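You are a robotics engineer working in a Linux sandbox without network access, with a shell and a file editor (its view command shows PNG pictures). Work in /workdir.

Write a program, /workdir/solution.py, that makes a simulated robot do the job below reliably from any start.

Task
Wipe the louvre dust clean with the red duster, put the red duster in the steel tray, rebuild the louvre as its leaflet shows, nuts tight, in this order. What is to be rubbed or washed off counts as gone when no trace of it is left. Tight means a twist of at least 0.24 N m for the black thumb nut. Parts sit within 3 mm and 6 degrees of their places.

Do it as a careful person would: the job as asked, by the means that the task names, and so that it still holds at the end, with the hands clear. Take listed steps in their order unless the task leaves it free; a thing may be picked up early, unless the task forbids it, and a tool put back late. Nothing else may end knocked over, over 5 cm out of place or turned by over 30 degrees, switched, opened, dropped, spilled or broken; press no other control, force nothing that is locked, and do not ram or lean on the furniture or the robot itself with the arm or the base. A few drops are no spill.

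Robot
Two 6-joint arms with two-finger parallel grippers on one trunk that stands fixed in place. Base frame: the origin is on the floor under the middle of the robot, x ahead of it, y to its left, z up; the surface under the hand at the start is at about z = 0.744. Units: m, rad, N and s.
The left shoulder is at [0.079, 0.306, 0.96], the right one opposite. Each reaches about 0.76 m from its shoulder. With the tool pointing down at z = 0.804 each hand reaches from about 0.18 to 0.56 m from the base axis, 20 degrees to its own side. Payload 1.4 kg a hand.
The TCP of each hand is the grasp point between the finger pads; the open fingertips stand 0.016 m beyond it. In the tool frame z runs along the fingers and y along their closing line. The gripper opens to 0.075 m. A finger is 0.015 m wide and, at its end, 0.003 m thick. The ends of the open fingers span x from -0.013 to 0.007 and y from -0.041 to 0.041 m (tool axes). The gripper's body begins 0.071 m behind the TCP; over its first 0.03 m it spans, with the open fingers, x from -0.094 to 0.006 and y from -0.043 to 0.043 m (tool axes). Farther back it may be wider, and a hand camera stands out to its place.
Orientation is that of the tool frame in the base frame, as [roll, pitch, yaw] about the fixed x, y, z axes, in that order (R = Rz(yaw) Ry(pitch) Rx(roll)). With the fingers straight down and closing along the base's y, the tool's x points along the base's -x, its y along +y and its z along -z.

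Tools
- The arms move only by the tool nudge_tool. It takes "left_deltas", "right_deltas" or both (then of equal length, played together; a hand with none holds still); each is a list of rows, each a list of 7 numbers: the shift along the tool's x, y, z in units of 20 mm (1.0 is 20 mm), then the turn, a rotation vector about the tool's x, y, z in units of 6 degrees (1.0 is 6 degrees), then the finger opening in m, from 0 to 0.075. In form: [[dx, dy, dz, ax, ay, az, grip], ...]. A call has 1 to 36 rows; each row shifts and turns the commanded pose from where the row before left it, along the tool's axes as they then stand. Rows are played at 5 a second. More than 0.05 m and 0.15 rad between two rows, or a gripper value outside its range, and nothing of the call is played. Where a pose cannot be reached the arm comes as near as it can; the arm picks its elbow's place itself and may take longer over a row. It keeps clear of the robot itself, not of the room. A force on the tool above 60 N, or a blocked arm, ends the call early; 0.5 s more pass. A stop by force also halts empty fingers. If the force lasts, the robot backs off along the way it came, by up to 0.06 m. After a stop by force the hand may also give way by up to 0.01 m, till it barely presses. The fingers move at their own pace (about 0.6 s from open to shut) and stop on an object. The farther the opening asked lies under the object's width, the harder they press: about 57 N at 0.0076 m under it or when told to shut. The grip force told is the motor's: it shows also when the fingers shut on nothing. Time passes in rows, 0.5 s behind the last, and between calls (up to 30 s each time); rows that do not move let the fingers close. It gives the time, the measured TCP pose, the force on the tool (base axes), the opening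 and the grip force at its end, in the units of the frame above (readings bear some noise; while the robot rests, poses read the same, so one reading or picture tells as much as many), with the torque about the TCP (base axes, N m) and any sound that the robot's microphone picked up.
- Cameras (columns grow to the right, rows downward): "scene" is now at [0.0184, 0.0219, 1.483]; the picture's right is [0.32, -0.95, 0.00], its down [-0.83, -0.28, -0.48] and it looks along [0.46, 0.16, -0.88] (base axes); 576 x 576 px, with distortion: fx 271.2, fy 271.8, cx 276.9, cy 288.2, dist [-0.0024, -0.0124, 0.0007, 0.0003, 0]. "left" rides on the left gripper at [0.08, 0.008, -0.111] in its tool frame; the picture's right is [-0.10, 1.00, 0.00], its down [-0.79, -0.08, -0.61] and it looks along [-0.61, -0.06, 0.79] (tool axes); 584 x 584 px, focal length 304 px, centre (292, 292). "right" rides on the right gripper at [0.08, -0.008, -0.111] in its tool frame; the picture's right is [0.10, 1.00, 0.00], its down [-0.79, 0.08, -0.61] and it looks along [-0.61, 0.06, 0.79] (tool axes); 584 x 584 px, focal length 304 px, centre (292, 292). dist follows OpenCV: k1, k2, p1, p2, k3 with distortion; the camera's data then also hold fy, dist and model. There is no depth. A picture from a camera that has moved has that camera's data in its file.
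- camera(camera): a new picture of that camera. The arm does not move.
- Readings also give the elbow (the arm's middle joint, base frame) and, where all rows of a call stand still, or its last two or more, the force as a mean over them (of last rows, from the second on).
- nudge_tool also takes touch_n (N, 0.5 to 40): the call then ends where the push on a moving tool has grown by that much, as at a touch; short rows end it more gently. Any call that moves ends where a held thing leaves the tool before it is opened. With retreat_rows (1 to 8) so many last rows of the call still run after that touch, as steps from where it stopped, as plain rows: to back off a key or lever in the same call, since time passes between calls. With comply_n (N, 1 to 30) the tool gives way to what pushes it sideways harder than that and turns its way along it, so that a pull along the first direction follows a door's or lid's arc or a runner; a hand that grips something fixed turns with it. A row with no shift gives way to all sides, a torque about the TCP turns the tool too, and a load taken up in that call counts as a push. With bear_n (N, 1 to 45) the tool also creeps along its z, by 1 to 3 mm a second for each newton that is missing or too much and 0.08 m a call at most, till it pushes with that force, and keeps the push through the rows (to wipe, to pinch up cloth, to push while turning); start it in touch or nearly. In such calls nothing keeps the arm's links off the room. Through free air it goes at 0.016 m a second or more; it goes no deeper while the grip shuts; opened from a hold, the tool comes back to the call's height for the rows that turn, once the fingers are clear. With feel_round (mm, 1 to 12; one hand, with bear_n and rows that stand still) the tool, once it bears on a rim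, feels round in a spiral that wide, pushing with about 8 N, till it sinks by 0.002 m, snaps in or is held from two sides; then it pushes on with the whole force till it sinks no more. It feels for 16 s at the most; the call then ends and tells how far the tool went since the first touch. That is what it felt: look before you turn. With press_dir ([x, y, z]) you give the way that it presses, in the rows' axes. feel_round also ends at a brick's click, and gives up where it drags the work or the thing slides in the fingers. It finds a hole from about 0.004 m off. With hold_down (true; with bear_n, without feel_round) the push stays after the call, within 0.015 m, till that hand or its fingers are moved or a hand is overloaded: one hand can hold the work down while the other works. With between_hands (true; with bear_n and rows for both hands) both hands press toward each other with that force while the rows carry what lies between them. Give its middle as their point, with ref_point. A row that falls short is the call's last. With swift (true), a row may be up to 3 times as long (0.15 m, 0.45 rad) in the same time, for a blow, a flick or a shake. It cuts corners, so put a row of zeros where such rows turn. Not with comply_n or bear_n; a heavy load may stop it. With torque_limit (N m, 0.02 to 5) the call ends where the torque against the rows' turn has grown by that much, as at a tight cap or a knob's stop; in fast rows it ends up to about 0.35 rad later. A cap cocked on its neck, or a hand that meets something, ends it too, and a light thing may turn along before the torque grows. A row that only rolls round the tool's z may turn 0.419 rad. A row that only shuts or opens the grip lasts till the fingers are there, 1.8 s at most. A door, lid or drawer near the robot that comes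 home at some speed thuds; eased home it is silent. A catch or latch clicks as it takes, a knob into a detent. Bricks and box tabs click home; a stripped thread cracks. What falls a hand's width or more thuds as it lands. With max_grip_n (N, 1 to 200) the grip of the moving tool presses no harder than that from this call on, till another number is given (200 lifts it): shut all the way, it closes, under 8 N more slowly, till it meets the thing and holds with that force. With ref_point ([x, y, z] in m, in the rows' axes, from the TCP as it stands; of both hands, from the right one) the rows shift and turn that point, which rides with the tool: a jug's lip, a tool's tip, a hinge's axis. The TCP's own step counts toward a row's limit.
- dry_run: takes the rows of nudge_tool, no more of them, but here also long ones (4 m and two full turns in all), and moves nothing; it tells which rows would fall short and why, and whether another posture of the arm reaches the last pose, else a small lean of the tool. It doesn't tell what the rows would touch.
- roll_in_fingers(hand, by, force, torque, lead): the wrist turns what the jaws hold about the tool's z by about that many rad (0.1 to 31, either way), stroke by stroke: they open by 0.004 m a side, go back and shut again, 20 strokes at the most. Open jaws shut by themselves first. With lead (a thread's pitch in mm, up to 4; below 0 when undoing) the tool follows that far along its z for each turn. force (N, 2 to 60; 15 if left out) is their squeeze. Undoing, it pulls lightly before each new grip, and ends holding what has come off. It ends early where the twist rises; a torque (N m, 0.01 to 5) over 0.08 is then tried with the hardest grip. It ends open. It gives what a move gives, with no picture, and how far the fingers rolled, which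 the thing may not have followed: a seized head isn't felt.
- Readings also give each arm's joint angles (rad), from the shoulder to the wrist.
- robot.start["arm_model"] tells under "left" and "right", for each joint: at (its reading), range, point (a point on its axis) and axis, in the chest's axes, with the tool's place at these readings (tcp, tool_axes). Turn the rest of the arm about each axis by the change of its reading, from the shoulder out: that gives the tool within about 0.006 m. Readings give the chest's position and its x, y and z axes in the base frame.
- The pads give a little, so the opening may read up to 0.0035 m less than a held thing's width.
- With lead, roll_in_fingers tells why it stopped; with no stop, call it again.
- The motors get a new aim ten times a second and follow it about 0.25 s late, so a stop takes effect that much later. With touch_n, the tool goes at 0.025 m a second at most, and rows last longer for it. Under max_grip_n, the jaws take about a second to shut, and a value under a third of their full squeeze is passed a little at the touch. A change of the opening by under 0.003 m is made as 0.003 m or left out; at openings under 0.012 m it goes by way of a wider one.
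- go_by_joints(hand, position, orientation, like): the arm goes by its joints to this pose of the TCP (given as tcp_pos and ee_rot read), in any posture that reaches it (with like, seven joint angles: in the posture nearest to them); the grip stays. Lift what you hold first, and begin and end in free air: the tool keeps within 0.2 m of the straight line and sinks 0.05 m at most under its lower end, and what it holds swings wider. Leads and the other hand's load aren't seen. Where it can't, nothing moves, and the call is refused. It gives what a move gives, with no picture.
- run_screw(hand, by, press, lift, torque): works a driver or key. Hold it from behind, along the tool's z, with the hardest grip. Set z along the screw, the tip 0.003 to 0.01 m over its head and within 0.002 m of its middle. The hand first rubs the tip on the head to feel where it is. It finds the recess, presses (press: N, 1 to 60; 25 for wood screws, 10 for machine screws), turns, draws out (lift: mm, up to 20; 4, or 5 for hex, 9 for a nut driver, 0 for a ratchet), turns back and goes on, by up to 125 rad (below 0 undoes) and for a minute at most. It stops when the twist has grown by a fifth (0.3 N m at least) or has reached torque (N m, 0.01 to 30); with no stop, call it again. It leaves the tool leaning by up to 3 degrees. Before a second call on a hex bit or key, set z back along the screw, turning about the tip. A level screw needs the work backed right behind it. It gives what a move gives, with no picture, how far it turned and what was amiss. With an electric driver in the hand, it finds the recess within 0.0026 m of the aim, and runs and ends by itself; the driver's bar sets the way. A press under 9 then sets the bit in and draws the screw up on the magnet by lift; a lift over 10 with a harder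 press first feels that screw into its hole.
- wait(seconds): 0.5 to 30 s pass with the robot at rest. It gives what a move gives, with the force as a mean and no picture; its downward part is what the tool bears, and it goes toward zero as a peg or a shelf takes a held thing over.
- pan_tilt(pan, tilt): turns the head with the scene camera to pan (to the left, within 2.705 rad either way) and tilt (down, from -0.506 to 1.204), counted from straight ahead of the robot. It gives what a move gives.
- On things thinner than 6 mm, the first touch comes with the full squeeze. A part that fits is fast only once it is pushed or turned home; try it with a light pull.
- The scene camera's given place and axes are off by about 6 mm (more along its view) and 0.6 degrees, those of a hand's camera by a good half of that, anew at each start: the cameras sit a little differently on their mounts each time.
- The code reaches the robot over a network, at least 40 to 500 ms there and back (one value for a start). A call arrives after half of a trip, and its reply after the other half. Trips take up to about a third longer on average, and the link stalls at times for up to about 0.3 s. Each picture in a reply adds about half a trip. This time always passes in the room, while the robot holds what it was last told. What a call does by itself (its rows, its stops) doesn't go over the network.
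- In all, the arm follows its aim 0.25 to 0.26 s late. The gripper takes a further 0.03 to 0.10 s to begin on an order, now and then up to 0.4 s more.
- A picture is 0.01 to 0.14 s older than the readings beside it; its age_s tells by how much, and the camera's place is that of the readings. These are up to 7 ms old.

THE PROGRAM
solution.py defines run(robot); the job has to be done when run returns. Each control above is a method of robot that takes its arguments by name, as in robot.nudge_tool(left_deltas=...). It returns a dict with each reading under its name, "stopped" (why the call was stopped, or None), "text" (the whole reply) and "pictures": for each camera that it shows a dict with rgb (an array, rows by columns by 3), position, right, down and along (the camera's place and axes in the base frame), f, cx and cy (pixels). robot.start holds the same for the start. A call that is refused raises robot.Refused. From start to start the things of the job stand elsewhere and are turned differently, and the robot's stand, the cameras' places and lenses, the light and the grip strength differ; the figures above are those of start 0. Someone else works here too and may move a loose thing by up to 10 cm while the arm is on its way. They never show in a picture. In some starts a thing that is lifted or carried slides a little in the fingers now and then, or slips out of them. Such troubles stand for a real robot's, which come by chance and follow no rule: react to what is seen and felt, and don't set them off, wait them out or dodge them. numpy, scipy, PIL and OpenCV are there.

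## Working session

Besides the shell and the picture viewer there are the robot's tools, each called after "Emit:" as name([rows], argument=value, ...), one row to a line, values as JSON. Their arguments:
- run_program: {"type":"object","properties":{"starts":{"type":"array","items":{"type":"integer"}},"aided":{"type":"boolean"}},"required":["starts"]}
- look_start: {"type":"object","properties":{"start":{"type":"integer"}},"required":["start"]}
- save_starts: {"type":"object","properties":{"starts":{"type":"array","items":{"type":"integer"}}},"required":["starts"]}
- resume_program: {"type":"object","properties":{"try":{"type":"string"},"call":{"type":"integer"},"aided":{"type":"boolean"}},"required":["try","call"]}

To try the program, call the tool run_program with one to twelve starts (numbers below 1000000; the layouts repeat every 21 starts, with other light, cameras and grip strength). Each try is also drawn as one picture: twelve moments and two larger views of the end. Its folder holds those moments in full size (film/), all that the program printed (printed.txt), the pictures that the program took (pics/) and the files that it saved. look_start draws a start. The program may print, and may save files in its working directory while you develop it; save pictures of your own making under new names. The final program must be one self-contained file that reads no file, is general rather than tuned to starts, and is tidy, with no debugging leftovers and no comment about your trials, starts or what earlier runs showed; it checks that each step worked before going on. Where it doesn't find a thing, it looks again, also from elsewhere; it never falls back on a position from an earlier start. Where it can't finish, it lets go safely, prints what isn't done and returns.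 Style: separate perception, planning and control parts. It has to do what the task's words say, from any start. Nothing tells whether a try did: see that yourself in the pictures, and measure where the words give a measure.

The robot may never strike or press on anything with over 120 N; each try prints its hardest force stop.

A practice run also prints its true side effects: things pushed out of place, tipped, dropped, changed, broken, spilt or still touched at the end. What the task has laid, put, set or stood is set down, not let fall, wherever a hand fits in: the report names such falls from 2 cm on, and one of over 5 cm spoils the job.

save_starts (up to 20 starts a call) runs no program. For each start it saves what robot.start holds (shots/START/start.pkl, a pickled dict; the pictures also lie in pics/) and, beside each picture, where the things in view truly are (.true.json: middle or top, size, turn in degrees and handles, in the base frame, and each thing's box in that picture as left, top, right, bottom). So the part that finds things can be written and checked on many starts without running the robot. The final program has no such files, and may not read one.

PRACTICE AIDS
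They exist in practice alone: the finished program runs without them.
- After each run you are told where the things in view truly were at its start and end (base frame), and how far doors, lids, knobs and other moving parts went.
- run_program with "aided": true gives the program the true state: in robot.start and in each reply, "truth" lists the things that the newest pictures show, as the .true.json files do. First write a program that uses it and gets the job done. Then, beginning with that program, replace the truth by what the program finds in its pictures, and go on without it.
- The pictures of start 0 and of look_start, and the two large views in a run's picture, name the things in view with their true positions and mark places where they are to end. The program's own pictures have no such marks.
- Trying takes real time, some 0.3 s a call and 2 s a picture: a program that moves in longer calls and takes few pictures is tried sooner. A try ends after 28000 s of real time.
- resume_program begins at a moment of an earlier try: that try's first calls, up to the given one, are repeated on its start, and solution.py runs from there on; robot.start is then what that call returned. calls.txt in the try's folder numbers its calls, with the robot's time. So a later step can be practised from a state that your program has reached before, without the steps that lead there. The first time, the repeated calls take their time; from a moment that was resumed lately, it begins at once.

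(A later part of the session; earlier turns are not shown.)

```bash
cd /workdir && python dev/build.py log.py job.py "GOON=1" && python -c "import solution" && cat sm st lg && cat dev/log.py | head -90
```

```text
#!/usr/bin/env python
"""sm run-prefix: one line per start with calls per step and anything odd"""
import sys,glob,re
for d in sorted(glob.glob('/workdir/runs/%s*'%sys.argv[1])):
    out=[];last=None
    for l in open(d+'/log.txt'):
        m=re.match(r'\[(\d+)\] (.*)',l)
        if not m: out.append('\n'+l.rstrip()[:150]);continue
        n,t=m.groups();t=re.sub(r' +',' ',t).replace('[ ','[').replace('. ',' ').replace('.]',']')
        if 'CHECKPOINT' in t:
            w=t.split(' t ')[0].split()[2:];out.append(f"{w[-1] if not w[-1].isdigit() else w[-2][0]+w[-1]}@{n}")
        elif re.search('TROUBLE|LOST|SKIPPED|REFUSED|ROUTE|END|Traceback|^drag',t) or 'MOVED' in t and max(abs(float(x)) for x in t.split('by [')[1].split(']')[0].split())>5:
            t=re.sub(r"the (\w+) arm stopped.*held thing left.*","LEFT TOOL",t.replace("TROUBLE ","!")).replace("the ","").replace("does not go into its seat","nogo").replace("is not seen down in its seat","unseen").replace("no hand can get at","nohand").replace("thumb ","").replace("trim ","").replace("fitting ","").replace("and tightening ","")[:28]
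            if t!=last: out.append(f'<{n} {t.strip()}>')
            last=t
    print(d.split('/')[-1],' '.join(out),'\n')
#!/usr/bin/env python
"""st run from to [max]: very compact log"""
import re,sys,glob
A=sys.argv
for run,a,b in zip(A[1::3],A[2::3],A[3::3]):
  o='== '+run
  for l in open(sorted(glob.glob('/workdir/runs/%s*'%run),key=len)[0]+'/log.txt'):
    m=re.match(r'\[(\d+)\] (.*)',l)
    if not m or not int(a)<=int(m[1])<=int(b): continue
    t=re.sub(r' +',' ',m[2]).replace('[ ','[').replace(' ]',']').replace('. ',' ').replace('.]',']').replace(',','').replace("['true' (",'T').replace(')]','').replace('.0 ',' ').replace('.0]',']').replace('-0 ','0 ').strip()
    if t.startswith(('pic','stock','TEXT','STOPPED','SLID','MOVED','PRINT','===')): continue
    if t.startswith('grasp'): t='\n'+m[1]+' '+t.split('->')[0][6:]
    if t.startswith('held'): t='\n '+m[1]+re.sub(r'held fit( \d+/\d+)/\d+ \[\S+ \S+ \S+ ',r'\1 [',t)
    if t.startswith('press'): t=re.sub(r'press \[(.*)\] .*',r'|\1',t)
    if t.startswith('TROUBLE'): t='!'+t[-22:]
    o+=' '+t
  print(o)
#!/usr/bin/env python
"""lg run from to [pic]: compact log"""
import sys,glob,re
d=sorted(glob.glob('/workdir/runs/%s*'%sys.argv[1]),key=len)[0];a,b=int(sys.argv[2]),int(sys.argv[3]);o=''
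for l in open(d+'/log.txt'):
    m=re.match(r'\[(\d+)\] (.*)',l)
    if m and a<=int(m[1])<=b and (len(sys.argv)>4 or not m[2].startswith('pic')):
        t=re.sub(r' +',' ',m[2]).replace('[ ','[').replace(' ]',']').replace('. ',' ').replace('.]',']').replace('=== CHECKPOINT ','== ').replace('.0,',',').replace(',','').replace('-0 ','0 ').replace('np.float64','')
        o+=(' |'+t.replace(' press ','') if t.startswith(' press') else f'\n{m[1]} {t}'[:230])
print(o)
import pickle as _pk,time as _time,os as _os,traceback as _tb
np.set_printoptions(precision=2,suppress=True,linewidth=200)
SC=np.array([57.3]*3+[1000]*3)
_LOG=open('log.txt','w');_N=[0];_PICS=[];_T0=_time.time();_CELL=[None]
def LOG(*a): print(f'[{_N[0]}]',*a,file=_LOG,flush=True)
def P6(T): return np.r_[place_of(T)*1000,yaw_of(T)/DEG].round(1)
def TL(T):
    R=T[:3,:3];yaw=np.arctan2(-R[0,1],R[1,1]);return f'{(place_of(T)*1000).round(1)} yaw {yaw/DEG:.1f} tilt {np.arcsin(np.clip(-R[2,0],-1,1))/DEG:.1f} roll {np.arcsin(R[2,1])/DEG:.1f}'
class Spy:
    def __init__(s,robot): s.r=robot;s.start=robot.start;s.Refused=robot.Refused;s.truth={};s.t=0;s.last=robot.start;s.note(robot.start)
    def note(s,r):
        s.t=r.get('t',s.t)
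        for t in r.get('truth',[]): s.truth[(t['name'],tuple(np.round(t.get('centre') or t['top'],2)))]=t
    def watch(s,r):
        c=_CELL[0];old=s.__dict__.setdefault('seen',[])
        for t in r.get('truth',[]):
            if not c or t['name'] in('red duster','louvre dust'): continue
            p=apply(c.base,[t.get('centre') or t['top']])[0];same=[o for o in old if o[0]==t['name'] and norm(o[1]-p)<0.013]
            o=min(same,key=lambda o:norm(o[1]-p)) if same else None
            if o is None: old.append([t['name'],p])
            elif norm(o[1]-p)>0.002:
                if p[2]<-0.008 and o[1][2]<-0.008 and not(abs(p[0])<.03 and abs(p[1])<.14 and 'vane' in t['name']): LOG('  MOVED',t['name'].split()[-1],(o[1]*1000).round()[:2],'by',((p-o[1])*1000).round(),t.get('tilt'))
                o[1]=p
    def __getattr__(s,n):
        f=getattr(s.r,n)
        def g(**k):
            try: r=f(**k)
            except Exception as e: LOG('REFUSED',n,e);raise
            _N[0]+=1;s.note(r);s.watch(r);s.last=r
            if r.get('stopped'): LOG('STOPPED',n,r['stopped'],{a:b for a,b in k.items() if 'deltas' not in a})
            for line in r['text'].split('\n'):
                key=line.split(':')[0]
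                if not(key in r and key not in('sound',) or line.startswith(('t:','truth')) or not line.strip()) and n!='camera': LOG('TEXT',line[:300])
            return r
        return g
def wrap_method(cls,name,after):
    f=getattr(cls,name)
    def g(self,*a,**k):
        r=f(self,*a,**k);after(self,r,*a,**k);return r
    setattr(cls,name,g)
def _keep(cell,p,*a,**k):
    name=a[0].name if a and isinstance(a[0],Arm) else 'scene';arm=a[0] if name!='scene' else None
    _PICS.append(dict(n=_N[0],cam=name,camera=p.camera,blind=np.packbits(p.blind>0),shape=p.blind.shape,white=np.median((arm.whites if arm else cell.scene_whites) or [np.ones(3)],0),tool=arm.tool if arm else None,opening=arm.opening if arm else None,things=[(t.part.name,t.place,t.fitted) for t in cell.room.things],fits=[]));p.rec=_PICS[-1];_CELL[0]=cell
    if arm: LOG('pic',name,TL(arm.tool),'frame',getattr(p,'frame',None),'rest',arm.calibration.rest*SC)
wrap_method(Workplace,'picture',_keep);wrap_method(Workplace,'scene_picture',_keep)
def _fit(f,r,picture,shape,*a,**k):
    if shape is FRAME: picture.frame=(f.matched,f.seen)
    elif hasattr(picture,'rec') and hasattr(shape,'name'): picture.rec['fits'].append((shape.name,f.place,f.matched,f.seen))
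wrap_method(Fit,'__init__',_fit)
def dump(robot,**extra):
    c=_CELL[0];_pk.dump(dict(pics=_PICS,truth=list(robot.truth.values()),base=c and c.base,table=c and c.room.table,leaflet=c and [(b.middle,b.half) for b in c.room.leaflet],**extra),open('data.pkl','wb'))
class _Pk(_pk.Pickler):
    def persistent_id(s,o):
        if isinstance(o,Spy): return 'ROBOT'
        if isinstance(o,Grip): return 'GRIPS[%s]'%s.persistent_id(o.part)
        if isinstance(o,(type,Part,Shape)):
            for k,v in globals().items():
                if v is o and (not isinstance(o,type) or o.__module__==Box.__module__): return k
def checkpoint(obj,robot,name=''):
    with open(f'state{_N[0]}.pkl','wb') as f: _Pk(f,2).dump((obj,robot.truth))
    LOG('=== CHECKPOINT',name,'t',robot.t,'real',round(_time.time()-_T0))
def restore(robot):
    if 'RESUME' not in globals(): return None
    class U(_pk.Unpickler):
        def persistent_load(s,k): return robot if k=='ROBOT' else eval(k)
    obj,robot.truth=U(open(f'/workdir/runs/{RESUME[0]}/state{RESUME[1]}.pkl','rb')).load();_N[0]=RESUME[1];return obj
def TRUE(c,name,near):
    r=c.robot
    if not hasattr(c,'Fi'):
        d=[t for t in r.truth.values() if t['name']=='louvre dust']
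        if not d: return ''
        c.Fi=pose([-0.0015,0.001,0])@inv(flat_pose(*d[0]['centre'],-yaw_of(c.base))@pose([-0.135,0,0]))
    ts=sorted([(apply(c.Fi,[t['centre']])[0],t) for t in r.last.get('truth',[]) if name in t['name'] and 'centre' in t],key=lambda x:norm(x[0]-near))[:1]
    return ['true']+[((p*1000).round(1).tolist(),t.get('tilt')) for p,t in ts]
print=lambda *a,_p=print,**k:_p(*a,**k) if k else LOG("PRINT",str(a[0])[:90])
```

Emit:
run_program(starts=[24,25,26,27,28,30,31,14,15,16,17,18], aided=true)

```text
start 24: the program ran to its end; ended at 1704 s after 749 calls; force stops 0; side effects: none; picture: runs/022_start24/film.png
truly, at the start (base frame, m): red duster middle [0.584, -0.137, 0.752], its own corners [[0.556, -0.087, 0.735], [0.531, -0.121, 0.736], [0.544, -0.148, 0.74], [0.638, -0.158, 0.738]], 32% lying open; louvre dust middle [0.538, 0.184, 0.771], turned -100.0 degrees; steel tray top [0.366, -0.254, 0.738], turned -96.0 degrees; washed vane middle [0.454, 0.519, 0.755], turned -99.0 degrees; washed vane middle [0.45, 0.493, 0.755], turned -99.0 degrees; washed vane middle [0.446, 0.468, 0.755], turned -99.0 degrees; washed vane middle [0.442, 0.442, 0.755], turned -99.0 degrees; washed vane middle [0.437, 0.416, 0.755], turned -99.0 degrees; washed vane middle [0.334, -0.007, 0.755], turned -96.0 degrees; washed vane middle [0.331, -0.033, 0.755], turned -96.0 degrees; washed vane middle [0.329, -0.058, 0.755], turned -96.0 degrees; washed vane middle [0.326, -0.084, 0.755], turned -96.0 degrees; tie bar middle [0.591, 0.113, 0.742], turned -108.0 degrees; trim strip middle [0.529, 0.632, 0.749], turned -18.0 degrees; trim strip middle [0.51, 0.575, 0.749], turned -18.0 degrees; black thumb nut middle [0.639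, 0.458, 0.741], turned -106.0 degrees
truly, at the end (base frame, m): red duster middle [0.392, -0.265, 0.754], its own corners [[0.397, -0.224, 0.739], [0.37, -0.234, 0.739], [0.391, -0.253, 0.74], [0.443, -0.296, 0.742]], 26% lying open; steel tray top [0.366, -0.254, 0.738], turned -96.0 degrees; washed vane middle [0.428, 0.319, 0.757], turned -100.0 degrees; washed vane middle [0.422, 0.291, 0.757], turned -100.0 degrees; washed vane middle [0.417, 0.264, 0.757], turned -100.0 degrees; washed vane middle [0.412, 0.236, 0.757], turned -100.0 degrees; washed vane middle [0.407, 0.208, 0.757], turned -100.0 degrees; washed vane middle [0.403, 0.181, 0.757], turned -100.0 degrees; washed vane middle [0.398, 0.153, 0.757], turned -100.0 degrees; washed vane middle [0.391, 0.126, 0.757], turned -100.0 degrees; washed vane middle [0.388, 0.098, 0.757], turned -100.0 degrees; tie bar middle [0.408, 0.209, 0.771], turned -100.0 degrees; trim strip middle [0.321, 0.223, 0.773], turned -100.0 degrees; trim strip middle [0.494, 0.192, 0.773], turned -100.0 degrees; black thumb nut middle [0.348, 0.369, 0.783], turned -99.0 degrees; black thumb nut middle [0.295, 0.078, 0.783], turned -28.0 degrees

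start 25: the program ran to its end; ended at 1693 s after 772 calls; force stops 0; side effects: none; picture: runs/022_start25/film.png
truly, at the start (base frame, m): red duster middle [0.557, -0.413, 0.752], its own corners [[0.574, -0.342, 0.751], [0.588, -0.407, 0.742], [0.666, -0.46, 0.744], [0.535, -0.357, 0.752]], 34% lying open; louvre dust middle [0.581, -0.15, 0.778], turned -101.0 degrees; steel tray top [0.362, -0.579, 0.745], turned -88.0 degrees; washed vane middle [0.489, 0.202, 0.762], turned -101.0 degrees; washed vane middle [0.484, 0.176, 0.762], turned -101.0 degrees; washed vane middle [0.479, 0.151, 0.762], turned -101.0 degrees; washed vane middle [0.474, 0.125, 0.762], turned -101.0 degrees; washed vane middle [0.469, 0.1, 0.762], turned -101.0 degrees; washed vane middle [0.361, -0.34, 0.762], turned -107.0 degrees; washed vane middle [0.354, -0.365, 0.762], turned -107.0 degrees; washed vane middle [0.347, -0.39, 0.762], turned -107.0 degrees; washed vane middle [0.339, -0.415, 0.762], turned -107.0 degrees; tie bar middle [0.644, -0.225, 0.749], turned -87.0 degrees; trim strip middle [0.61, 0.288, 0.756], turned -11.0 degrees; trim strip middle [0.598, 0.23, 0.756], turned -11.0 degrees; black thumb nut middle [0.379, 0.069, 0.748], turned 94.0 degrees
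truly, at the end (base frame, m): red duster middle [0.366, -0.575, 0.757], its own corners [[0.414, -0.539, 0.746], [0.395, -0.578, 0.746], [0.444, -0.637, 0.748], [0.363, -0.515, 0.757]], 28% lying open; steel tray top [0.362, -0.579, 0.745], turned -88.0 degrees; washed vane middle [0.471, -0.014, 0.764], turned -101.0 degrees; washed vane middle [0.468, -0.042, 0.764], turned -101.0 degrees; washed vane middle [0.462, -0.069, 0.764], turned -101.0 degrees; washed vane middle [0.455, -0.097, 0.764], turned -101.0 degrees; washed vane middle [0.45, -0.124, 0.764], turned -101.0 degrees; washed vane middle [0.445, -0.151, 0.764], turned -101.0 degrees; washed vane middle [0.44, -0.179, 0.764], turned -101.0 degrees; washed vane middle [0.434, -0.206, 0.764], turned -101.0 degrees; washed vane middle [0.428, -0.233, 0.764], turned -101.0 degrees; tie bar middle [0.451, -0.125, 0.778], turned -101.0 degrees; trim strip middle [0.537, -0.142, 0.78], turned -101.0 degrees; trim strip middle [0.365, -0.108, 0.78], turned -101.0 degrees; black thumb nut middle [0.565, 0.004, 0.79], turned 134.0 degrees; black thumb nut middle [0.393, 0.038, 0.79], turned -3.0 degrees

start 26: the program ran to its end; ended at 1478 s after 705 calls; force stops 0; side effects: none; picture: runs/022_start26/film.png
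truly, at the start (base frame, m): red duster middle [0.548, 0.13, 0.76], its own corners [[0.467, 0.152, 0.758], [0.519, 0.087, 0.748], [0.565, 0.037, 0.758], [0.633, 0.162, 0.751]], 43% lying open; louvre dust middle [0.443, 0.412, 0.784], turned -76.0 degrees; steel tray top [0.415, -0.033, 0.751], turned -86.0 degrees; washed vane middle [0.236, 0.689, 0.768], turned -77.0 degrees; washed vane middle [0.242, 0.663, 0.768], turned -77.0 degrees; washed vane middle [0.248, 0.638, 0.768], turned -77.0 degrees; washed vane middle [0.253, 0.613, 0.768], turned -77.0 degrees; washed vane middle [0.259, 0.587, 0.768], turned -77.0 degrees; washed vane middle [0.363, 0.174, 0.768], turned -68.0 degrees; washed vane middle [0.372, 0.15, 0.768], turned -68.0 degrees; washed vane middle [0.382, 0.126, 0.768], turned -68.0 degrees; washed vane middle [0.392, 0.102, 0.768], turned -68.0 degrees; tie bar middle [0.581, 0.385, 0.755], turned -78.0 degrees; trim strip middle [0.246, 0.857, 0.762], turned 0.0 degrees; trim strip middle [0.246, 0.797, 0.762], turned 0.0 degrees; black thumb nut middle [0.406, 0.701, 0.753], turned -48.0 degrees
truly, at the end (base frame, m): red duster middle [0.419, -0.029, 0.767], its own corners [[0.422, 0.034, 0.776], [0.369, 0.002, 0.752], [0.429, -0.099, 0.754], [0.496, -0.016, 0.756]], 31% lying open; washed vane middle [0.287, 0.489, 0.77], turned -76.0 degrees; washed vane middle [0.295, 0.462, 0.77], turned -76.0 degrees; washed vane middle [0.301, 0.434, 0.77], turned -76.0 degrees; washed vane middle [0.308, 0.407, 0.77], turned -76.0 degrees; washed vane middle [0.315, 0.38, 0.77], turned -76.0 degrees; washed vane middle [0.321, 0.353, 0.77], turned -76.0 degrees; washed vane middle [0.328, 0.326, 0.77], turned -76.0 degrees; washed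 vane middle [0.334, 0.299, 0.77], turned -76.0 degrees; washed vane middle [0.341, 0.272, 0.77], turned -76.0 degrees; tie bar middle [0.314, 0.38, 0.784], turned 104.0 degrees; trim strip middle [0.229, 0.358, 0.786], turned -76.0 degrees; trim strip middle [0.399, 0.4, 0.786], turned -76.0 degrees; black thumb nut middle [0.264, 0.215, 0.795], turned -162.0 degrees; black thumb nut middle [0.434, 0.257, 0.795], turned -19.0 degrees; black thumb nut middle [0.363, 0.545, 0.795], turned -81.0 degrees

start 27: the program ran to its end; ended at 1476 s after 728 calls; force stops 0; side effects: none; picture: runs/022_start27/film.png
truly, at the start (base frame, m): red duster middle [0.532, -0.454, 0.756], its own corners [[0.594, -0.426, 0.737], [0.457, -0.475, 0.737], [0.511, -0.527, 0.738], [0.527, -0.385, 0.74]], 28% lying open; louvre dust middle [0.54, -0.12, 0.773], turned -97.0 degrees; steel tray top [0.346, -0.575, 0.74], turned -109.0 degrees; washed vane middle [0.419, 0.227, 0.757], turned -93.0 degrees; washed vane middle [0.418, 0.201, 0.757], turned -93.0 degrees; washed vane middle [0.417, 0.175, 0.757], turned -93.0 degrees; washed vane middle [0.415, 0.149, 0.757], turned -93.0 degrees; washed vane middle [0.414, 0.123, 0.757], turned -93.0 degrees; washed vane middle [0.337, -0.334, 0.757], turned -94.0 degrees; washed vane middle [0.336, -0.36, 0.757], turned -94.0 degrees; washed vane middle [0.334, -0.386, 0.757], turned -94.0 degrees; washed vane middle [0.332, -0.412, 0.757], turned -94.0 degrees; tie bar middle [0.598, -0.135, 0.744], turned -103.0 degrees; trim strip middle [0.6, 0.343, 0.751], turned -6.0 degrees; trim strip middle [0.593, 0.283, 0.751], turned -6.0 degrees; black thumb nut middle [0.388, -0.04, 0.743], turned 30.0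 degrees
truly, at the end (base frame, m): red duster middle [0.364, -0.567, 0.756], its own corners [[0.428, -0.587, 0.741], [0.315, -0.505, 0.741], [0.318, -0.57, 0.741], [0.393, -0.521, 0.741]], 23% lying open; steel tray top [0.346, -0.575, 0.74], turned -109.0 degrees; washed vane middle [0.421, 0.008, 0.759], turned -97.0 degrees; washed vane middle [0.419, -0.021, 0.759], turned -97.0 degrees; washed vane middle [0.414, -0.048, 0.759], turned -97.0 degrees; washed vane middle [0.412, -0.076, 0.759], turned -97.0 degrees; washed vane middle [0.408, -0.104, 0.759], turned -97.0 degrees; washed vane middle [0.405, -0.132, 0.759], turned -97.0 degrees; washed vane middle [0.401, -0.159, 0.759], turned -97.0 degrees; washed vane middle [0.397, -0.187, 0.759], turned -97.0 degrees; washed vane middle [0.395, -0.215, 0.759], turned -97.0 degrees; tie bar middle [0.408, -0.105, 0.773], turned -97.0 degrees; trim strip middle [0.32, -0.093, 0.775], turned -97.0 degrees; trim strip middle [0.494, -0.114, 0.775], turned -97.0 degrees; black thumb nut middle [0.34, 0.054, 0.785], turned 48.0 degrees; black thumb nut middle [0.302, -0.239, 0.785], turned 81.0 degrees

start 28: the program ran to its end; ended at 1678 s after 812 calls; force stops 0; side effects: none; picture: runs/022_start28/film.png
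truly, at the start (base frame, m): red duster middle [0.56, -0.194, 0.756], its own corners [[0.51, -0.157, 0.739], [0.542, -0.217, 0.738], [0.604, -0.255, 0.738], [0.603, -0.162, 0.745]], 30% lying open; louvre dust middle [0.465, 0.074, 0.774], turned -77.0 degrees; washed vane middle [0.221, 0.337, 0.758], turned -74.0 degrees; washed vane middle [0.228, 0.312, 0.758], turned -74.0 degrees; washed vane middle [0.235, 0.287, 0.758], turned -74.0 degrees; washed vane middle [0.242, 0.262, 0.758], turned -74.0 degrees; washed vane middle [0.25, 0.237, 0.758], turned -74.0 degrees; washed vane middle [0.377, -0.178, 0.758], turned -64.0 degrees; washed vane middle [0.388, -0.202, 0.758], turned -64.0 degrees; washed vane middle [0.399, -0.225, 0.758], turned -64.0 degrees; washed vane middle [0.411, -0.248, 0.758], turned -64.0 degrees; tie bar middle [0.577, 0.134, 0.745], turned 96.0 degrees; trim strip middle [0.286, 0.515, 0.752], turned 11.0 degrees; trim strip middle [0.298, 0.456, 0.752], turned 11.0 degrees; black thumb nut middle [0.405, 0.39, 0.744], turned 20.0 degrees; black thumb nut middle [0.333, 0.045, 0.744], turned -98.0 degrees
truly, at the end (base frame, m): red duster middle [0.49, -0.425, 0.757], its own corners [[0.444, -0.403, 0.742], [0.472, -0.443, 0.742], [0.515, -0.464, 0.743], [0.518, -0.385, 0.749]], 27% lying open; steel tray top [0.492, -0.428, 0.741], turned -88.0 degrees; washed vane middle [0.31, 0.152, 0.76], turned -77.0 degrees; washed vane middle [0.315, 0.125, 0.76], turned -77.0 degrees; washed vane middle [0.323, 0.098, 0.76], turned -77.0 degrees; washed vane middle [0.328, 0.07, 0.76], turned -77.0 degrees; washed vane middle [0.335, 0.043, 0.76], turned -77.0 degrees; washed vane middle [0.341, 0.016, 0.76], turned -77.0 degrees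; washed vane middle [0.348, -0.011, 0.76], turned -77.0 degrees; washed vane middle [0.354, -0.039, 0.76], turned -77.0 degrees; washed vane middle [0.361, -0.066, 0.76], turned -77.0 degrees; tie bar middle [0.336, 0.045, 0.774], turned 103.0 degrees; trim strip middle [0.422, 0.063, 0.776], turned -77.0 degrees; trim strip middle [0.251, 0.022, 0.776], turned -76.0 degrees; black thumb nut middle [0.455, -0.081, 0.786], turned -58.0 degrees; black thumb nut middle [0.387, 0.207, 0.786], turned -69.0 degrees

start 30: the program ran to its end; ended at 1692 s after 720 calls; force stops 0; side effects: none; picture: runs/022_start30/film.png
truly, at the start (base frame, m): red duster middle [0.606, 0.012, 0.757], its own corners [[0.584, 0.103, 0.739], [0.574, -0.017, 0.739], [0.664, -0.044, 0.74], [0.635, 0.027, 0.739]], 31% lying open; louvre dust middle [0.462, 0.335, 0.775], turned -84.0 degrees; steel tray top [0.361, -0.128, 0.742], turned -76.0 degrees; washed vane middle [0.257, 0.634, 0.759], turned -94.0 degrees; washed vane middle [0.255, 0.608, 0.759], turned -94.0 degrees; washed vane middle [0.253, 0.582, 0.759], turned -94.0 degrees; washed vane middle [0.251, 0.556, 0.759], turned -94.0 degrees; washed vane middle [0.249, 0.53, 0.759], turned -94.0 degrees; washed vane middle [0.317, 0.079, 0.759], turned -86.0 degrees; washed vane middle [0.319, 0.053, 0.759], turned -86.0 degrees; washed vane middle [0.321, 0.027, 0.759], turned -86.0 degrees; washed vane middle [0.323, 0.001, 0.759], turned -86.0 degrees; tie bar middle [0.563, 0.328, 0.746], turned -102.0 degrees; trim strip middle [0.361, 0.817, 0.753], turned -3.0 degrees; trim strip middle [0.358, 0.757, 0.753], turned -3.0 degrees; black thumb nut middle [0.359, 0.221, 0.745], turned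 28.0 degrees
truly, at the end (base frame, m): red duster middle [0.358, -0.124, 0.76], its own corners [[0.394, -0.055, 0.743], [0.319, -0.117, 0.743], [0.391, -0.189, 0.743], [0.41, -0.123, 0.743]], 30% lying open; steel tray top [0.361, -0.128, 0.742], turned -76.0 degrees; washed vane middle [0.32, 0.404, 0.761], turned -84.0 degrees; washed vane middle [0.318, 0.433, 0.761], turned -84.0 degrees; washed vane middle [0.323, 0.376, 0.761], turned -84.0 degrees; washed vane middle [0.326, 0.349, 0.761], turned -84.0 degrees; washed vane middle [0.329, 0.321, 0.761], turned -84.0 degrees; washed vane middle [0.332, 0.293, 0.761], turned -84.0 degrees; washed vane middle [0.336, 0.265, 0.761], turned -84.0 degrees; washed vane middle [0.338, 0.237, 0.761], turned -84.0 degrees; washed vane middle [0.34, 0.209, 0.761], turned -84.0 degrees; tie bar middle [0.33, 0.322, 0.775], turned 96.0 degrees; trim strip middle [0.367, 0.874, 0.741], turned -6.0 degrees; trim strip middle [0.416, 0.331, 0.777], turned -84.0 degrees; black thumb nut middle [0.401, 0.477, 0.787], turned -5.0 degrees; black thumb nut middle [0.432, 0.183, 0.787], turned -170.0 degrees

start 31: the program ran to its end; ended at 1899 s after 952 calls; force stops 0; side effects: none; picture: runs/022_start31/film.png
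truly, at the start (base frame, m): red duster middle [0.515, -0.155, 0.756], its own corners [[0.454, -0.097, 0.754], [0.47, -0.179, 0.744], [0.487, -0.244, 0.754], [0.605, -0.165, 0.747]], 43% lying open; louvre dust middle [0.554, 0.144, 0.779], turned -104.0 degrees; steel tray top [0.344, -0.277, 0.747], turned -90.0 degrees; washed vane middle [0.455, 0.492, 0.764], turned -99.0 degrees; washed vane middle [0.452, 0.467, 0.764], turned -99.0 degrees; washed vane middle [0.448, 0.441, 0.764], turned -99.0 degrees; washed vane middle [0.444, 0.415, 0.764], turned -99.0 degrees; washed vane middle [0.44, 0.39, 0.764], turned -99.0 degrees; washed vane middle [0.364, -0.058, 0.764], turned -102.0 degrees; washed vane middle [0.359, -0.083, 0.764], turned -102.0 degrees; washed vane middle [0.353, -0.109, 0.764], turned -102.0 degrees; washed vane middle [0.348, -0.134, 0.764], turned -102.0 degrees; tie bar middle [0.657, 0.202, 0.751], turned -103.0 degrees; trim strip middle [0.59, 0.633, 0.758], turned -11.0 degrees; trim strip middle [0.579, 0.574, 0.758], turned -11.0 degrees; black thumb nut middle [0.443, 0.192, 0.749], turned 83.0 degrees
truly, at the end (base frame, m): red duster middle [0.349, -0.285, 0.762], its own corners [[0.344, -0.211, 0.749], [0.312, -0.245, 0.748], [0.348, -0.265, 0.748], [0.368, -0.296, 0.748]], 24% lying open; steel tray top [0.344, -0.277, 0.747], turned -90.0 degrees; washed vane middle [0.452, 0.285, 0.766], turned -104.0 degrees; washed vane middle [0.444, 0.258, 0.766], turned -104.0 degrees; washed vane middle [0.439, 0.23, 0.766], turned -104.0 degrees; washed vane middle [0.432, 0.203, 0.766], turned -104.0 degrees; washed vane middle [0.425, 0.176, 0.766], turned -104.0 degrees; washed vane middle [0.417, 0.149, 0.766],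 turned -104.0 degrees; washed vane middle [0.412, 0.122, 0.766], turned -104.0 degrees; washed vane middle [0.404, 0.095, 0.766], turned -104.0 degrees; washed vane middle [0.399, 0.067, 0.766], turned -104.0 degrees; tie bar middle [0.424, 0.176, 0.78], turned 76.0 degrees; trim strip middle [0.352, 0.195, 0.782], turned -100.0 degrees; trim strip middle [0.51, 0.156, 0.782], turned -104.0 degrees; black thumb nut middle [0.474, 0.011, 0.791], turned 52.0 degrees; black thumb nut middle [0.375, 0.341, 0.791], turned -114.0 degrees

start 14: the program ran to its end; ended at 1497 s after 699 calls; force stops 0; side effects: none; picture: runs/022_start14/film.png
truly, at the start (base frame, m): red duster middle [0.599, 0.096, 0.765], its own corners [[0.571, 0.127, 0.748], [0.526, 0.045, 0.747], [0.642, 0.025, 0.747], [0.65, 0.137, 0.748]], 32% lying open; louvre dust middle [0.508, 0.348, 0.783], turned -86.0 degrees; steel tray top [0.389, -0.114, 0.75], turned -72.0 degrees; washed vane middle [0.303, 0.661, 0.767], turned -83.0 degrees; washed vane middle [0.306, 0.635, 0.767], turned -83.0 degrees; washed vane middle [0.309, 0.609, 0.767], turned -83.0 degrees; washed vane middle [0.312, 0.584, 0.767], turned -83.0 degrees; washed vane middle [0.315, 0.558, 0.767], turned -83.0 degrees; washed vane middle [0.352, 0.096, 0.767], turned -87.0 degrees; washed vane middle [0.353, 0.07, 0.767], turned -87.0 degrees; washed vane middle [0.354, 0.044, 0.767], turned -87.0 degrees; washed vane middle [0.356, 0.018, 0.767], turned -87.0 degrees; tie bar middle [0.569, 0.301, 0.754], turned -89.0 degrees; trim strip middle [0.395, 0.781, 0.761], turned 4.0 degrees; trim strip middle [0.399, 0.721, 0.761], turned 4.0 degrees; black thumb nut middle [0.366, 0.421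, 0.753], turned -70.0 degrees
truly, at the end (base frame, m): red duster middle [0.401, -0.11, 0.768], its own corners [[0.355, -0.056, 0.756], [0.309, -0.132, 0.754], [0.411, -0.177, 0.754], [0.468, -0.132, 0.752]], 27% lying open; steel tray top [0.389, -0.114, 0.75], turned -72.0 degrees; washed vane middle [0.369, 0.422, 0.769], turned -86.0 degrees; washed vane middle [0.368, 0.45, 0.769], turned -86.0 degrees; washed vane middle [0.372, 0.394, 0.769], turned -86.0 degrees; washed vane middle [0.373, 0.366, 0.769], turned -86.0 degrees; washed vane middle [0.375, 0.339, 0.769], turned -86.0 degrees; washed vane middle [0.377, 0.311, 0.769], turned -86.0 degrees; washed vane middle [0.379, 0.282, 0.769], turned -86.0 degrees; washed vane middle [0.381, 0.254, 0.769], turned -86.0 degrees; washed vane middle [0.383, 0.227, 0.769], turned -86.0 degrees; tie bar middle [0.38, 0.346, 0.79], turned -85.0 degrees; trim strip middle [0.289, 0.332, 0.785], turned 94.0 degrees; trim strip middle [0.462, 0.346, 0.785], turned 94.0 degrees; black thumb nut middle [0.453, 0.493, 0.795], turned -56.0 degrees; black thumb nut middle [0.278, 0.48, 0.795], turned 153.0 degrees

start 15: the program ran to its end; ended at 1497 s after 778 calls; force stops 0; side effects: none; picture: runs/022_start15/film.png
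truly, at the start (base frame, m): red duster middle [0.576, -0.249, 0.751], its own corners [[0.498, -0.22, 0.75], [0.544, -0.289, 0.739], [0.586, -0.342, 0.749], [0.663, -0.223, 0.743]], 43% lying open; louvre dust middle [0.493, 0.041, 0.775], turned -81.0 degrees; steel tray top [0.495, -0.445, 0.742], turned -98.0 degrees; washed vane middle [0.289, 0.339, 0.759], turned -83.0 degrees; washed vane middle [0.292, 0.313, 0.759], turned -83.0 degrees; washed vane middle [0.295, 0.287, 0.759], turned -83.0 degrees; washed vane middle [0.299, 0.261, 0.759], turned -83.0 degrees; washed vane middle [0.302, 0.235, 0.759], turned -83.0 degrees; washed vane middle [0.372, -0.216, 0.759], turned -87.0 degrees; washed vane middle [0.373, -0.242, 0.759], turned -87.0 degrees; washed vane middle [0.375, -0.267, 0.759], turned -87.0 degrees; washed vane middle [0.376, -0.293, 0.759], turned -87.0 degrees; tie bar middle [0.602, 0.007, 0.746], turned -87.0 degrees; trim strip middle [0.339, 0.461, 0.753], turned 9.0 degrees; trim strip middle [0.349, 0.402, 0.753], turned 9.0 degrees; black thumb nut middle [0.446, 0.553, 0.745], turned 157.0 degrees
truly, at the end (base frame, m): red duster middle [0.503, -0.439, 0.761], its own corners [[0.511, -0.38, 0.745], [0.456, -0.421, 0.743], [0.489, -0.472, 0.744], [0.578, -0.412, 0.746]], 30% lying open; washed vane middle [0.343, 0.129, 0.761], turned -81.0 degrees; washed vane middle [0.347, 0.102, 0.761], turned -81.0 degrees; washed vane middle [0.352, 0.074, 0.761], turned -81.0 degrees; washed vane middle [0.356, 0.047, 0.761], turned -81.0 degrees; washed vane middle [0.361, 0.019, 0.761], turned -81.0 degrees; washed vane middle [0.365, -0.009, 0.761], turned -81.0 degrees; washed vane middle [0.37, -0.037, 0.761], turned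 -81.0 degrees; washed vane middle [0.375, -0.064, 0.761], turned -81.0 degrees; washed vane middle [0.379, -0.092, 0.761], turned -81.0 degrees; tie bar middle [0.362, 0.02, 0.775], turned -80.0 degrees; trim strip middle [0.448, 0.033, 0.777], turned -81.0 degrees; trim strip middle [0.276, 0.003, 0.777], turned -81.0 degrees; black thumb nut middle [0.306, -0.128, 0.787], turned 36.0 degrees; black thumb nut middle [0.251, 0.15, 0.787], turned 81.0 degrees; black thumb nut middle [0.424, 0.179, 0.787], turned 20.0 degrees

start 16: the program ran to its end; ended at 1463 s after 765 calls; force stops 0; side effects: none; picture: runs/022_start16/film.png
truly, at the start (base frame, m): red duster middle [0.573, -0.163, 0.747], its own corners [[0.571, -0.092, 0.749], [0.545, -0.074, 0.739], [0.567, -0.151, 0.734], [0.64, -0.246, 0.734]], 33% lying open; louvre dust middle [0.51, 0.211, 0.77], turned -93.0 degrees; steel tray top [0.421, -0.268, 0.737], turned -85.0 degrees; washed vane middle [0.402, 0.545, 0.754], turned -89.0 degrees; washed vane middle [0.403, 0.519, 0.754], turned -89.0 degrees; washed vane middle [0.403, 0.493, 0.754], turned -89.0 degrees; washed vane middle [0.404, 0.467, 0.754], turned -89.0 degrees; washed vane middle [0.405, 0.441, 0.754], turned -89.0 degrees; washed vane middle [0.339, -0.008, 0.754], turned -92.0 degrees; washed vane middle [0.337, -0.034, 0.754], turned -92.0 degrees; washed vane middle [0.336, -0.06, 0.754], turned -92.0 degrees; washed vane middle [0.335, -0.086, 0.754], turned -92.0 degrees; tie bar middle [0.629, 0.16, 0.741], turned 86.0 degrees; trim strip middle [0.446, 0.694, 0.748], turned 5.0 degrees; trim strip middle [0.451, 0.634, 0.748], turned 5.0 degrees; black thumb nut middle [0.632, 0.388,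 0.74], turned 86.0 degrees
truly, at the end (base frame, m): red duster middle [0.431, -0.274, 0.751], its own corners [[0.435, -0.208, 0.748], [0.435, -0.201, 0.744], [0.501, -0.251, 0.739], [0.401, -0.313, 0.738]], 26% lying open; steel tray top [0.421, -0.268, 0.737], turned -85.0 degrees; washed vane middle [0.383, 0.331, 0.756], turned -93.0 degrees; washed vane middle [0.383, 0.304, 0.756], turned -93.0 degrees; washed vane middle [0.38, 0.275, 0.756], turned -94.0 degrees; washed vane middle [0.378, 0.247, 0.756], turned -93.0 degrees; washed vane middle [0.377, 0.22, 0.756], turned -93.0 degrees; washed vane middle [0.377, 0.191, 0.756], turned -93.0 degrees; washed vane middle [0.373, 0.164, 0.756], turned -93.0 degrees; washed vane middle [0.372, 0.136, 0.756], turned -93.0 degrees; washed vane middle [0.371, 0.108, 0.756], turned -93.0 degrees; tie bar middle [0.378, 0.219, 0.77], turned 87.0 degrees; trim strip middle [0.29, 0.225, 0.772], turned -94.0 degrees; trim strip middle [0.466, 0.215, 0.772], turned -93.0 degrees; black thumb nut middle [0.282, 0.077, 0.782], turned 11.0 degrees; black thumb nut middle [0.474, 0.362, 0.782], turned 78.0 degrees

start 17: the program ran to its end; ended at 1546 s after 722 calls; force stops 0; side effects: none; picture: runs/022_start17/film.png
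truly, at the start (base frame, m): red duster middle [0.592, -0.354, 0.757], its own corners [[0.519, -0.312, 0.756], [0.553, -0.388, 0.745], [0.583, -0.448, 0.755], [0.682, -0.345, 0.749]], 43% lying open; louvre dust middle [0.563, -0.055, 0.781], turned -91.0 degrees; steel tray top [0.464, -0.513, 0.748], turned -127.0 degrees; washed vane middle [0.426, 0.269, 0.765], turned -102.0 degrees; washed vane middle [0.42, 0.243, 0.765], turned -102.0 degrees; washed vane middle [0.415, 0.218, 0.765], turned -102.0 degrees; washed vane middle [0.41, 0.192, 0.765], turned -102.0 degrees; washed vane middle [0.404, 0.167, 0.765], turned -102.0 degrees; washed vane middle [0.418, -0.277, 0.765], turned -84.0 degrees; washed vane middle [0.42, -0.303, 0.765], turned -84.0 degrees; washed vane middle [0.423, -0.329, 0.765], turned -84.0 degrees; washed vane middle [0.426, -0.355, 0.765], turned -84.0 degrees; tie bar middle [0.615, -0.13, 0.752], turned -91.0 degrees; trim strip middle [0.474, 0.405, 0.759], turned -1.0 degrees; trim strip middle [0.474, 0.345, 0.759], turned -1.0 degrees; black thumb nut middle [0.417, 0.015, 0.751], turned 46.0 degrees
truly, at the end (base frame, m): red duster middle [0.446, -0.504, 0.765], its own corners [[0.454, -0.438, 0.753], [0.403, -0.485, 0.749], [0.409, -0.539, 0.749], [0.518, -0.47, 0.76]], 28% lying open; steel tray top [0.464, -0.513, 0.748], turned -127.0 degrees; washed vane middle [0.432, 0.061, 0.767], turned -91.0 degrees; washed vane middle [0.432, 0.033, 0.767], turned -91.0 degrees; washed vane middle [0.43, 0.004, 0.767], turned -91.0 degrees; washed vane middle [0.43, -0.024, 0.767], turned -91.0 degrees; washed vane middle [0.429, -0.052, 0.767], turned -91.0 degrees; washed vane middle [0.429, -0.08, 0.767], turned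 -91.0 degrees; washed vane middle [0.428, -0.108, 0.767], turned -91.0 degrees; washed vane middle [0.428, -0.136, 0.767], turned -91.0 degrees; washed vane middle [0.427, -0.164, 0.767], turned -91.0 degrees; tie bar middle [0.43, -0.051, 0.781], turned -91.0 degrees; trim strip middle [0.343, -0.051, 0.783], turned -92.0 degrees; trim strip middle [0.517, -0.054, 0.783], turned -91.0 degrees; black thumb nut middle [0.515, -0.202, 0.793], turned 3.0 degrees; black thumb nut middle [0.521, 0.094, 0.793], turned -170.0 degrees

start 18: the program ran to its end; ended at 2414 s after 1060 calls; force stops 0; side effects: none; picture: runs/022_start18/film.png
truly, at the start (base frame, m): red duster middle [0.616, -0.228, 0.756], its own corners [[0.695, -0.256, 0.748], [0.601, -0.295, 0.745], [0.63, -0.303, 0.746], [0.685, -0.233, 0.751]], 33% lying open; louvre dust middle [0.468, 0.055, 0.781], turned -79.0 degrees; steel tray top [0.516, -0.437, 0.748], turned -85.0 degrees; washed vane middle [0.307, 0.353, 0.765], turned -74.0 degrees; washed vane middle [0.315, 0.328, 0.765], turned -74.0 degrees; washed vane middle [0.322, 0.303, 0.765], turned -74.0 degrees; washed vane middle [0.329, 0.278, 0.765], turned -74.0 degrees; washed vane middle [0.336, 0.253, 0.765], turned -74.0 degrees; washed vane middle [0.36, -0.208, 0.765], turned -79.0 degrees; washed vane middle [0.365, -0.233, 0.765], turned -79.0 degrees; washed vane middle [0.37, -0.259, 0.765], turned -79.0 degrees; washed vane middle [0.375, -0.284, 0.765], turned -79.0 degrees; tie bar middle [0.56, 0.04, 0.752], turned 119.0 degrees; trim strip middle [0.323, 0.518, 0.759], turned 23.0 degrees; trim strip middle [0.346, 0.462, 0.759], turned 23.0 degrees; black thumb nut middle [0.295,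 0.048, 0.751], turned 170.0 degrees
truly, at the end (base frame, m): red duster middle [0.516, -0.436, 0.763], its own corners [[0.551, -0.491, 0.749], [0.479, -0.417, 0.749], [0.516, -0.501, 0.75], [0.596, -0.466, 0.75]], 26% lying open; steel tray top [0.516, -0.437, 0.748], turned -85.0 degrees; washed vane middle [0.315, 0.138, 0.767], turned -79.0 degrees; washed vane middle [0.322, 0.111, 0.767], turned -79.0 degrees; washed vane middle [0.327, 0.083, 0.767], turned -79.0 degrees; washed vane middle [0.332, 0.055, 0.767], turned -79.0 degrees; washed vane middle [0.337, 0.028, 0.767], turned -79.0 degrees; washed vane middle [0.342, 0.0, 0.767], turned -79.0 degrees; washed vane middle [0.348, -0.026, 0.767], turned -79.0 degrees; washed vane middle [0.354, -0.054, 0.767], turned -79.0 degrees; washed vane middle [0.36, -0.088, 0.777], turned -78.0 degrees; tie bar middle [0.338, 0.028, 0.785], turned 102.0 degrees; trim strip middle [0.251, 0.01, 0.783], turned -79.0 degrees; trim strip middle [0.424, 0.045, 0.783], turned -79.0 degrees; black thumb nut middle [0.223, 0.156, 0.793], turned -172.0 degrees; black thumb nut middle [0.394, 0.191, 0.793], turned -12.0 degrees
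```

```bash
cd /workdir && cp -r runs/022* keep/ && ./sm 022
```

```text
022_start14 parts@0 off@17 tray@35 opening@44 v1@82 <82 !nohand vane> v2@108 v3@138 v4@164 v5@188 v6@212 v7@237 v8@264 v9@293 bar@324 strip@365 strip@408 n1@442 <449 !fingers did not get nut> n2@510 n3@575 n4@633 finish@698 <699 END t 1496.5 real 1535 left> 

022_start15 parts@0 off@32 tray@56 opening@65 v1@85 v2@112 v3@141 v4@168 v5@194 v6@228 v7@253 v8@280 v9@304 bar@338 <386 !tie bar unseen> strip@417 strip@451 n1@479 n2@544 n3@623 <650 REFUSED go_by_joints it foun> n4@681 <716 !nut unseen> <739 !no nut is to be found> <757 !nohand nut> <774 !nut is not where it was see> <776 !nohand nut> finish@777 <777 END t 1494.5 real 1584 left> 

022_start16 parts@0 off@5 tray@39 opening@49 v1@90 v2@119 v3@145 <188 !vane unseen> v4@214 v5@240 v6@306 v7@334 v8@360 v9@390 bar@419 strip@451 strip@489 n1@522 n2@581 n3@643 n4@700 finish@764 <765 END t 1463.4 real 1649 left> 

022_start17 parts@0 off@5 tray@39 <48 !duster does not lie inside> opening@65 v1@85 v2@120 v3@146 v4@172 <180 MOVED vane [-24 222] by [-1> v5@201 v6@232 v7@265 v8@294 v9@326 bar@357 strip@395 strip@429 n1@458 <465 !fingers did not get nut> n2@530 n3@591 n4@653 finish@721 <722 END t 1546.1 real 1750 left> 

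022_start18 parts@0 off@5 tray@39 opening@48 v1@96 v2@120 v3@149 v4@173 v5@203 v6@227 v7@258 v8@284 <315 !vane unseen> <323 !fingers did not get vane> v9@365 <388 !no vane is to be found> finish@503 <504 SKIPPED vane 9> bar@504 <543 !tie bar unseen> finish@734 <735 SKIPPED tie bar> strip@735 strip@770 n1@809 n2@868 n3@931 n4@1001 finish@1059 <1060 END t 2414.3 real 2518 left> 

022_start24 parts@0 off@5 tray@33 opening@42 v1@80 v2@104 v3@130 v4@167 v5@191 <218 !vane nogo> v6@237 v7@267 v8@297 v9@323 bar@357 strip@402 strip@439 n1@481 n2@541 n3@597 n4@663 <670 drag left -3.19 [247.4 368.7> <682 drag left -3.53 [229.7 350.1> finish@748 <749 END t 1703.5 real 1735 left> 

022_start25 parts@0 off@38 tray@63 opening@72 v1@74 v2@102 v3@134 v4@164 v5@197 v6@227 v7@254 v8@278 v9@302 bar@333 strip@368 strip@426 n1@465 n2@538 n3@616 <622 drag left -2.99 [149.8 582.2> n4@693 <696 drag left -3.3 [193.9 170.1> finish@771 <772 END t 1692.9 real 1989 left> 

022_start26 parts@0 off@17 tray@37 opening@46 <56 LOST nut 0.0007 [47 -40 33]> <56 !LEFT TOOL> v1@99 v2@123 v3@148 v4@172 <179 MOVED vane [1 219] by [-0 -> v5@196 <225 !vane nogo> v6@242 v7@266 v8@310 v9@334 bar@358 strip@390 strip@422 n1@474 n2@532 n3@589 n4@644 finish@704 <705 END t 1477.8 real 1507 left> 

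022_start27 parts@0 off@5 <31 ROUTE GAP 2.5> tray@39 opening@48 v1@87 v2@126 v3@162 v4@190 v5@219 v6@243 v7@272 v8@296 v9@333 bar@366 strip@403 strip@441 n1@479 n2@544 n3@600 n4@658 <663 drag right -3.58 [267.6 46.6> <688 ROUTE GAP 1.6> <689 REFUSED go_by_joints it foun> finish@726 <727 END t 1476.3 real 1807 left> 

022_start28 parts@0 off@21 tray@56 opening@65 v1@85 <129 !vane unseen> v2@183 v3@210 v4@236 v5@260 v6@286 v7@315 v8@339 v9@376 bar@401 strip@438 strip@474 n1@508 n2@564 n3@626 <689 REFUSED go_by_joints it foun> n4@693 finish@810 <811 END t 1678.3 real 1845 left> 

022_start30 parts@0 off@5 tray@39 opening@48 v1@68 v2@92 v3@118 v4@142 v5@173 v6@203 v7@229 v8@259 v9@285 bar@311 strip@350 <358 !fingers did not get strip> <359 LOST strip 0.0118 [74 432 -> <394 MOVED strip [102 491] by [3> <394 !fingers did not get strip> <395 LOST strip 0.0118 [72 457 -> strip@424 <432 MOVED strip [114 539] by [1> <432 !fingers did not get strip> <433 LOST strip 0.0118 [90 543 -> <439 !nohand strip> finish@463 <465 SKIPPED near strip> n1@465 n2@521 n3@580 <601 REFUSED go_by_joints it foun> n4@645 finish@717 <719 END t 1692.3 real 1803 left> 

022_start31 parts@0 off@5 tray@37 opening@46 v1@86 v2@112 v3@142 v4@180 v5@219 v6@244 v7@272 v8@305 v9@334 <368 !vane unseen> <376 !fingers did not get vane> <410 !vane unseen> <418 !fingers did not get vane> bar@459 strip@522 strip@553 <593 !strip nogo> n1@692 n2@758 n3@823 n4@889 finish@951 <952 END t 1899.0 real 2018 left> 
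```

```bash
cd /workdir && ls runs/022_start14 | grep -v state | head -20; ./st 022_start14 324 365 022_start14 442 460 022_start17 458 470 022_start15 338 417 022_start15 681 720 022_start16 145 214 022_start28 85 183
```

```text
calls.txt
data.pkl
film
film.png
log.txt
pics
printed.txt
solution.py
== 022_start14 seen [0 0.2] sits True T[-0.1 -111.5 -14] 0 
327 left 1.2 [186.5 -120.1 -13.7] yaw 86.7 tilt 0 roll 0  |-0.2 -0.4 0.4 fingers 0.0092 56.3 
 336 34/41 [0 0 0.1] T[1.1 -16.4 17] 0 mine [0.8 -16.5 18.5 89.8] poise [0.1 -0.7 -0.1 -1.8] |-0.6 -0.6 10.3 comb 4.0 |0.7 -0.7 8.7 comb 7.0 |0.2 0 10.2 in False bar [7.3 -6.5 8.4] |5.9 5 11.2 |5.8 4.3 11.3 seen [-0.1 -0.6] sits True T[5.6 7.3 7] 0
== 022_start14 seen [0.1 -0.8] sits True T[-86.1 -0.7 2] 0 
445 left 0.25 [98.2 238.3 -17.1] yaw 30 tilt 10 roll 0  |-0.6 -1 0.9 fingers 0 6.7 ! not get the thumb nut fingers 0.0119 0.0 |-0.5 -1.2 -2.4 
454 left 0.25 [98.9 -236.9 -16.9] yaw -30 tilt 10 roll 0  |1.1 0.2 1.4 fingers 0.023 33.6
== 022_start17 seen [0 -1.2] sits True T[-86.5 0.2 2] 0 
461 left 0.28 [82.2 549.1 -16.3] yaw 0 tilt 10 roll 0  |-1.9 0 -1.4 fingers 0 0.4 ! not get the thumb nut fingers 0.012 0.1 |-0.9 0.2 0.7 
470 left 0.54 [211.9 270.4 -15.4] yaw -15 tilt 30 roll 0 
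== 022_start15 seen [0.1 1.8] sits True T[0.1 -112.6 -14] 0 
344 left 1.8 [244 22.5 -15.4] yaw -96.6 tilt 24.7 roll 9  |-2.7 1.6 0 fingers 0.0094 59.1 
 354 38/70 [0.2 -0.1 0] T[-1.5 18.3 16] 2 mine [-1.9 19.7 16.3 -89.9] poise [0.1 -1.4 1.9 -1.5] |0.3 -1.5 6.3 comb 4.0 |0.7 1.2 9.7 comb 7.0 |-0.8 -0.1 4.4 in True bar [-3.4 2 1.9] |0.7 1.7 4.8 seen [-1 5.3] sits False T[1.8 0.5 4] 1 ! seen down in its seat 
389 left 0.23 [0.3 72.6 17.2] yaw -89.9 tilt 10.9 roll 0  |-0.9 0.9 -0 fingers 0.0091 58.7 
 398 24/43 [0.3 -0.1 0.1] T[-2.9 15.5 15] 0 mine [-3.3 14.9 17.5 -90] poise [0 -0.8 0.6 -1.9] |0.1 -0.3 4.8 in True bar [0.3 0.1 2.7] |-0.3 -0.7 5.6 seen [-0.3 2.2] sits True T[0.8 0.7 0] 0
== 022_start15 seen [0 -0.2] sits True T[-88.5 146.4 12] 0 
684 left 0.24 [168.5 512.3 -16.7] yaw 30 tilt 10 roll 0  |0 0.1 -0.1 fingers 0.0218 34.0 
 693 25/29 [1.1 0 -0.3] T[-84.5 -148.8 37] 0 mine [-87 -148 38.4 -89.8] poise [-0.1 0.1 0.3 0.7] |-0.3 -0.3 9 comb 4.0 |-0.8 -0.5 9.7 comb 7.0 |1 2.3 -2.5 in True nut [-13.2 9.9 1.4] |6.6 10.6 0.2 seen False sits False T[-77.6 -136.7 12] 0 ! seen down in its seat
== 022_start16 seen [-0.1 0] sits True T[1.3 86.5 -14] 0 
148 left 0.15 [-19.6 271.3 -7.1] yaw 5 tilt 10 roll 0  |-2.1 -0.8 -0.8 fingers 0.0031 55.7 
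 158 30/36 [0.4 0 0.1] T[13 58.1 23] 1 mine [13.9 56.1 23.1 0.2] poise [0.2 -0.7 0.5 -1.8] |-0.4 -0.1 9.9 comb 4.0 |-0.4 -0.4 9.1 comb 7.0 |0.2 -1.3 6.5 in False ane [-2.1 0.6 18.3] |-2 -3.2 -0.9 |-1.9 4.9 -0.9 |-2.1 0.6 -1 caught True |-1.2 1 17.9 |-1.1 0.5 17.5 seen [8.9 12.6] sits False T[-2 58.3 -1] 9 ! seen down in its seat 
191 left 0 [-30.4 56.1 13.5] yaw -0.4 tilt 0.6 roll 0.5  |-0.5 -0.1 0.1 fingers 0.0031 56.2 
 200 32/39 [0 0 -0] T[13.1 56.1 24] 0 mine [13.7 54.8 23.9 -0.1] poise [-0.1 -0.6 -1 0] |0 0 -0.5 in True ane [0 -0.1 11.5] |0.6 -0.2 2.3 seen [-0.1 0.2] sits True T[0 57.4 -14] 0
== 022_start28 
88 left 1.84 [-22.6 313.6 -5.7] yaw 2.9 tilt -10 roll 0  |-2.7 0.1 -1.8 fingers 0.0031 57.0 
 97 12/35 [0 0.1 -0] T[-19.5 113.6 30] 13 mine [14.3 113 35.8 0.3] poise [0.2 -8.4 0.7 10.2] |-12.4 1.6 24 comb 4.0 |-13 1 21.5 comb 7.0 |-11.1 0.2 21 in False ane [-18.4 2.8 31.7] |-9.9 -1.9 4.1 |-9.7 7.1 3.9 |-9.4 1.7 4.6 caught True |-27.2 4.6 27.5 |-30.9 3.3 26.5 seen [2 9.7] sits False T[-9.1 114.2 -5] 13 ! seen down in its seat 
132 left 0.35 [-34.9 111.1 7.7] yaw 3.8 tilt 2.9 roll 0.5  |-0.5 1.4 -2.6 |-1.7 2.5 -0.5 fingers 0.0031 57.0 
 142 29/40 [0.3 -0.1 0.2] T[8.8 112 29] 12 mine [12 110.8 30.8 0.2] poise [-0.1 -0.4 0.2 -2] |-0.5 -0.3 3.4 in True ane [-0.4 -0.4 15.5] |-0.3 -0.1 16 |0.6 -0.8 15.8 seen [9 11.6] sits False T[-3.3 112.8 -1] 9 ! seen down in its seat 
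160 left 0.35 [-29.3 112.2 13.3] yaw -0.3 tilt -9 roll 0.8  |0.1 -0.5 0 fingers 0.0031 57.1 
 169 33/42 [0 0 -0] T[13.4 114 23] 1 mine [13.2 113.5 23.5 0.3] poise [0 -0.4 0.2 -1.3] |-0.1 0.3 -0.4 in True ane [-0.2 0.5 11.6] |0.9 -0.1 2 seen [-0.2 -1.9] sits True T[0.8 112.8 -14] 0
```

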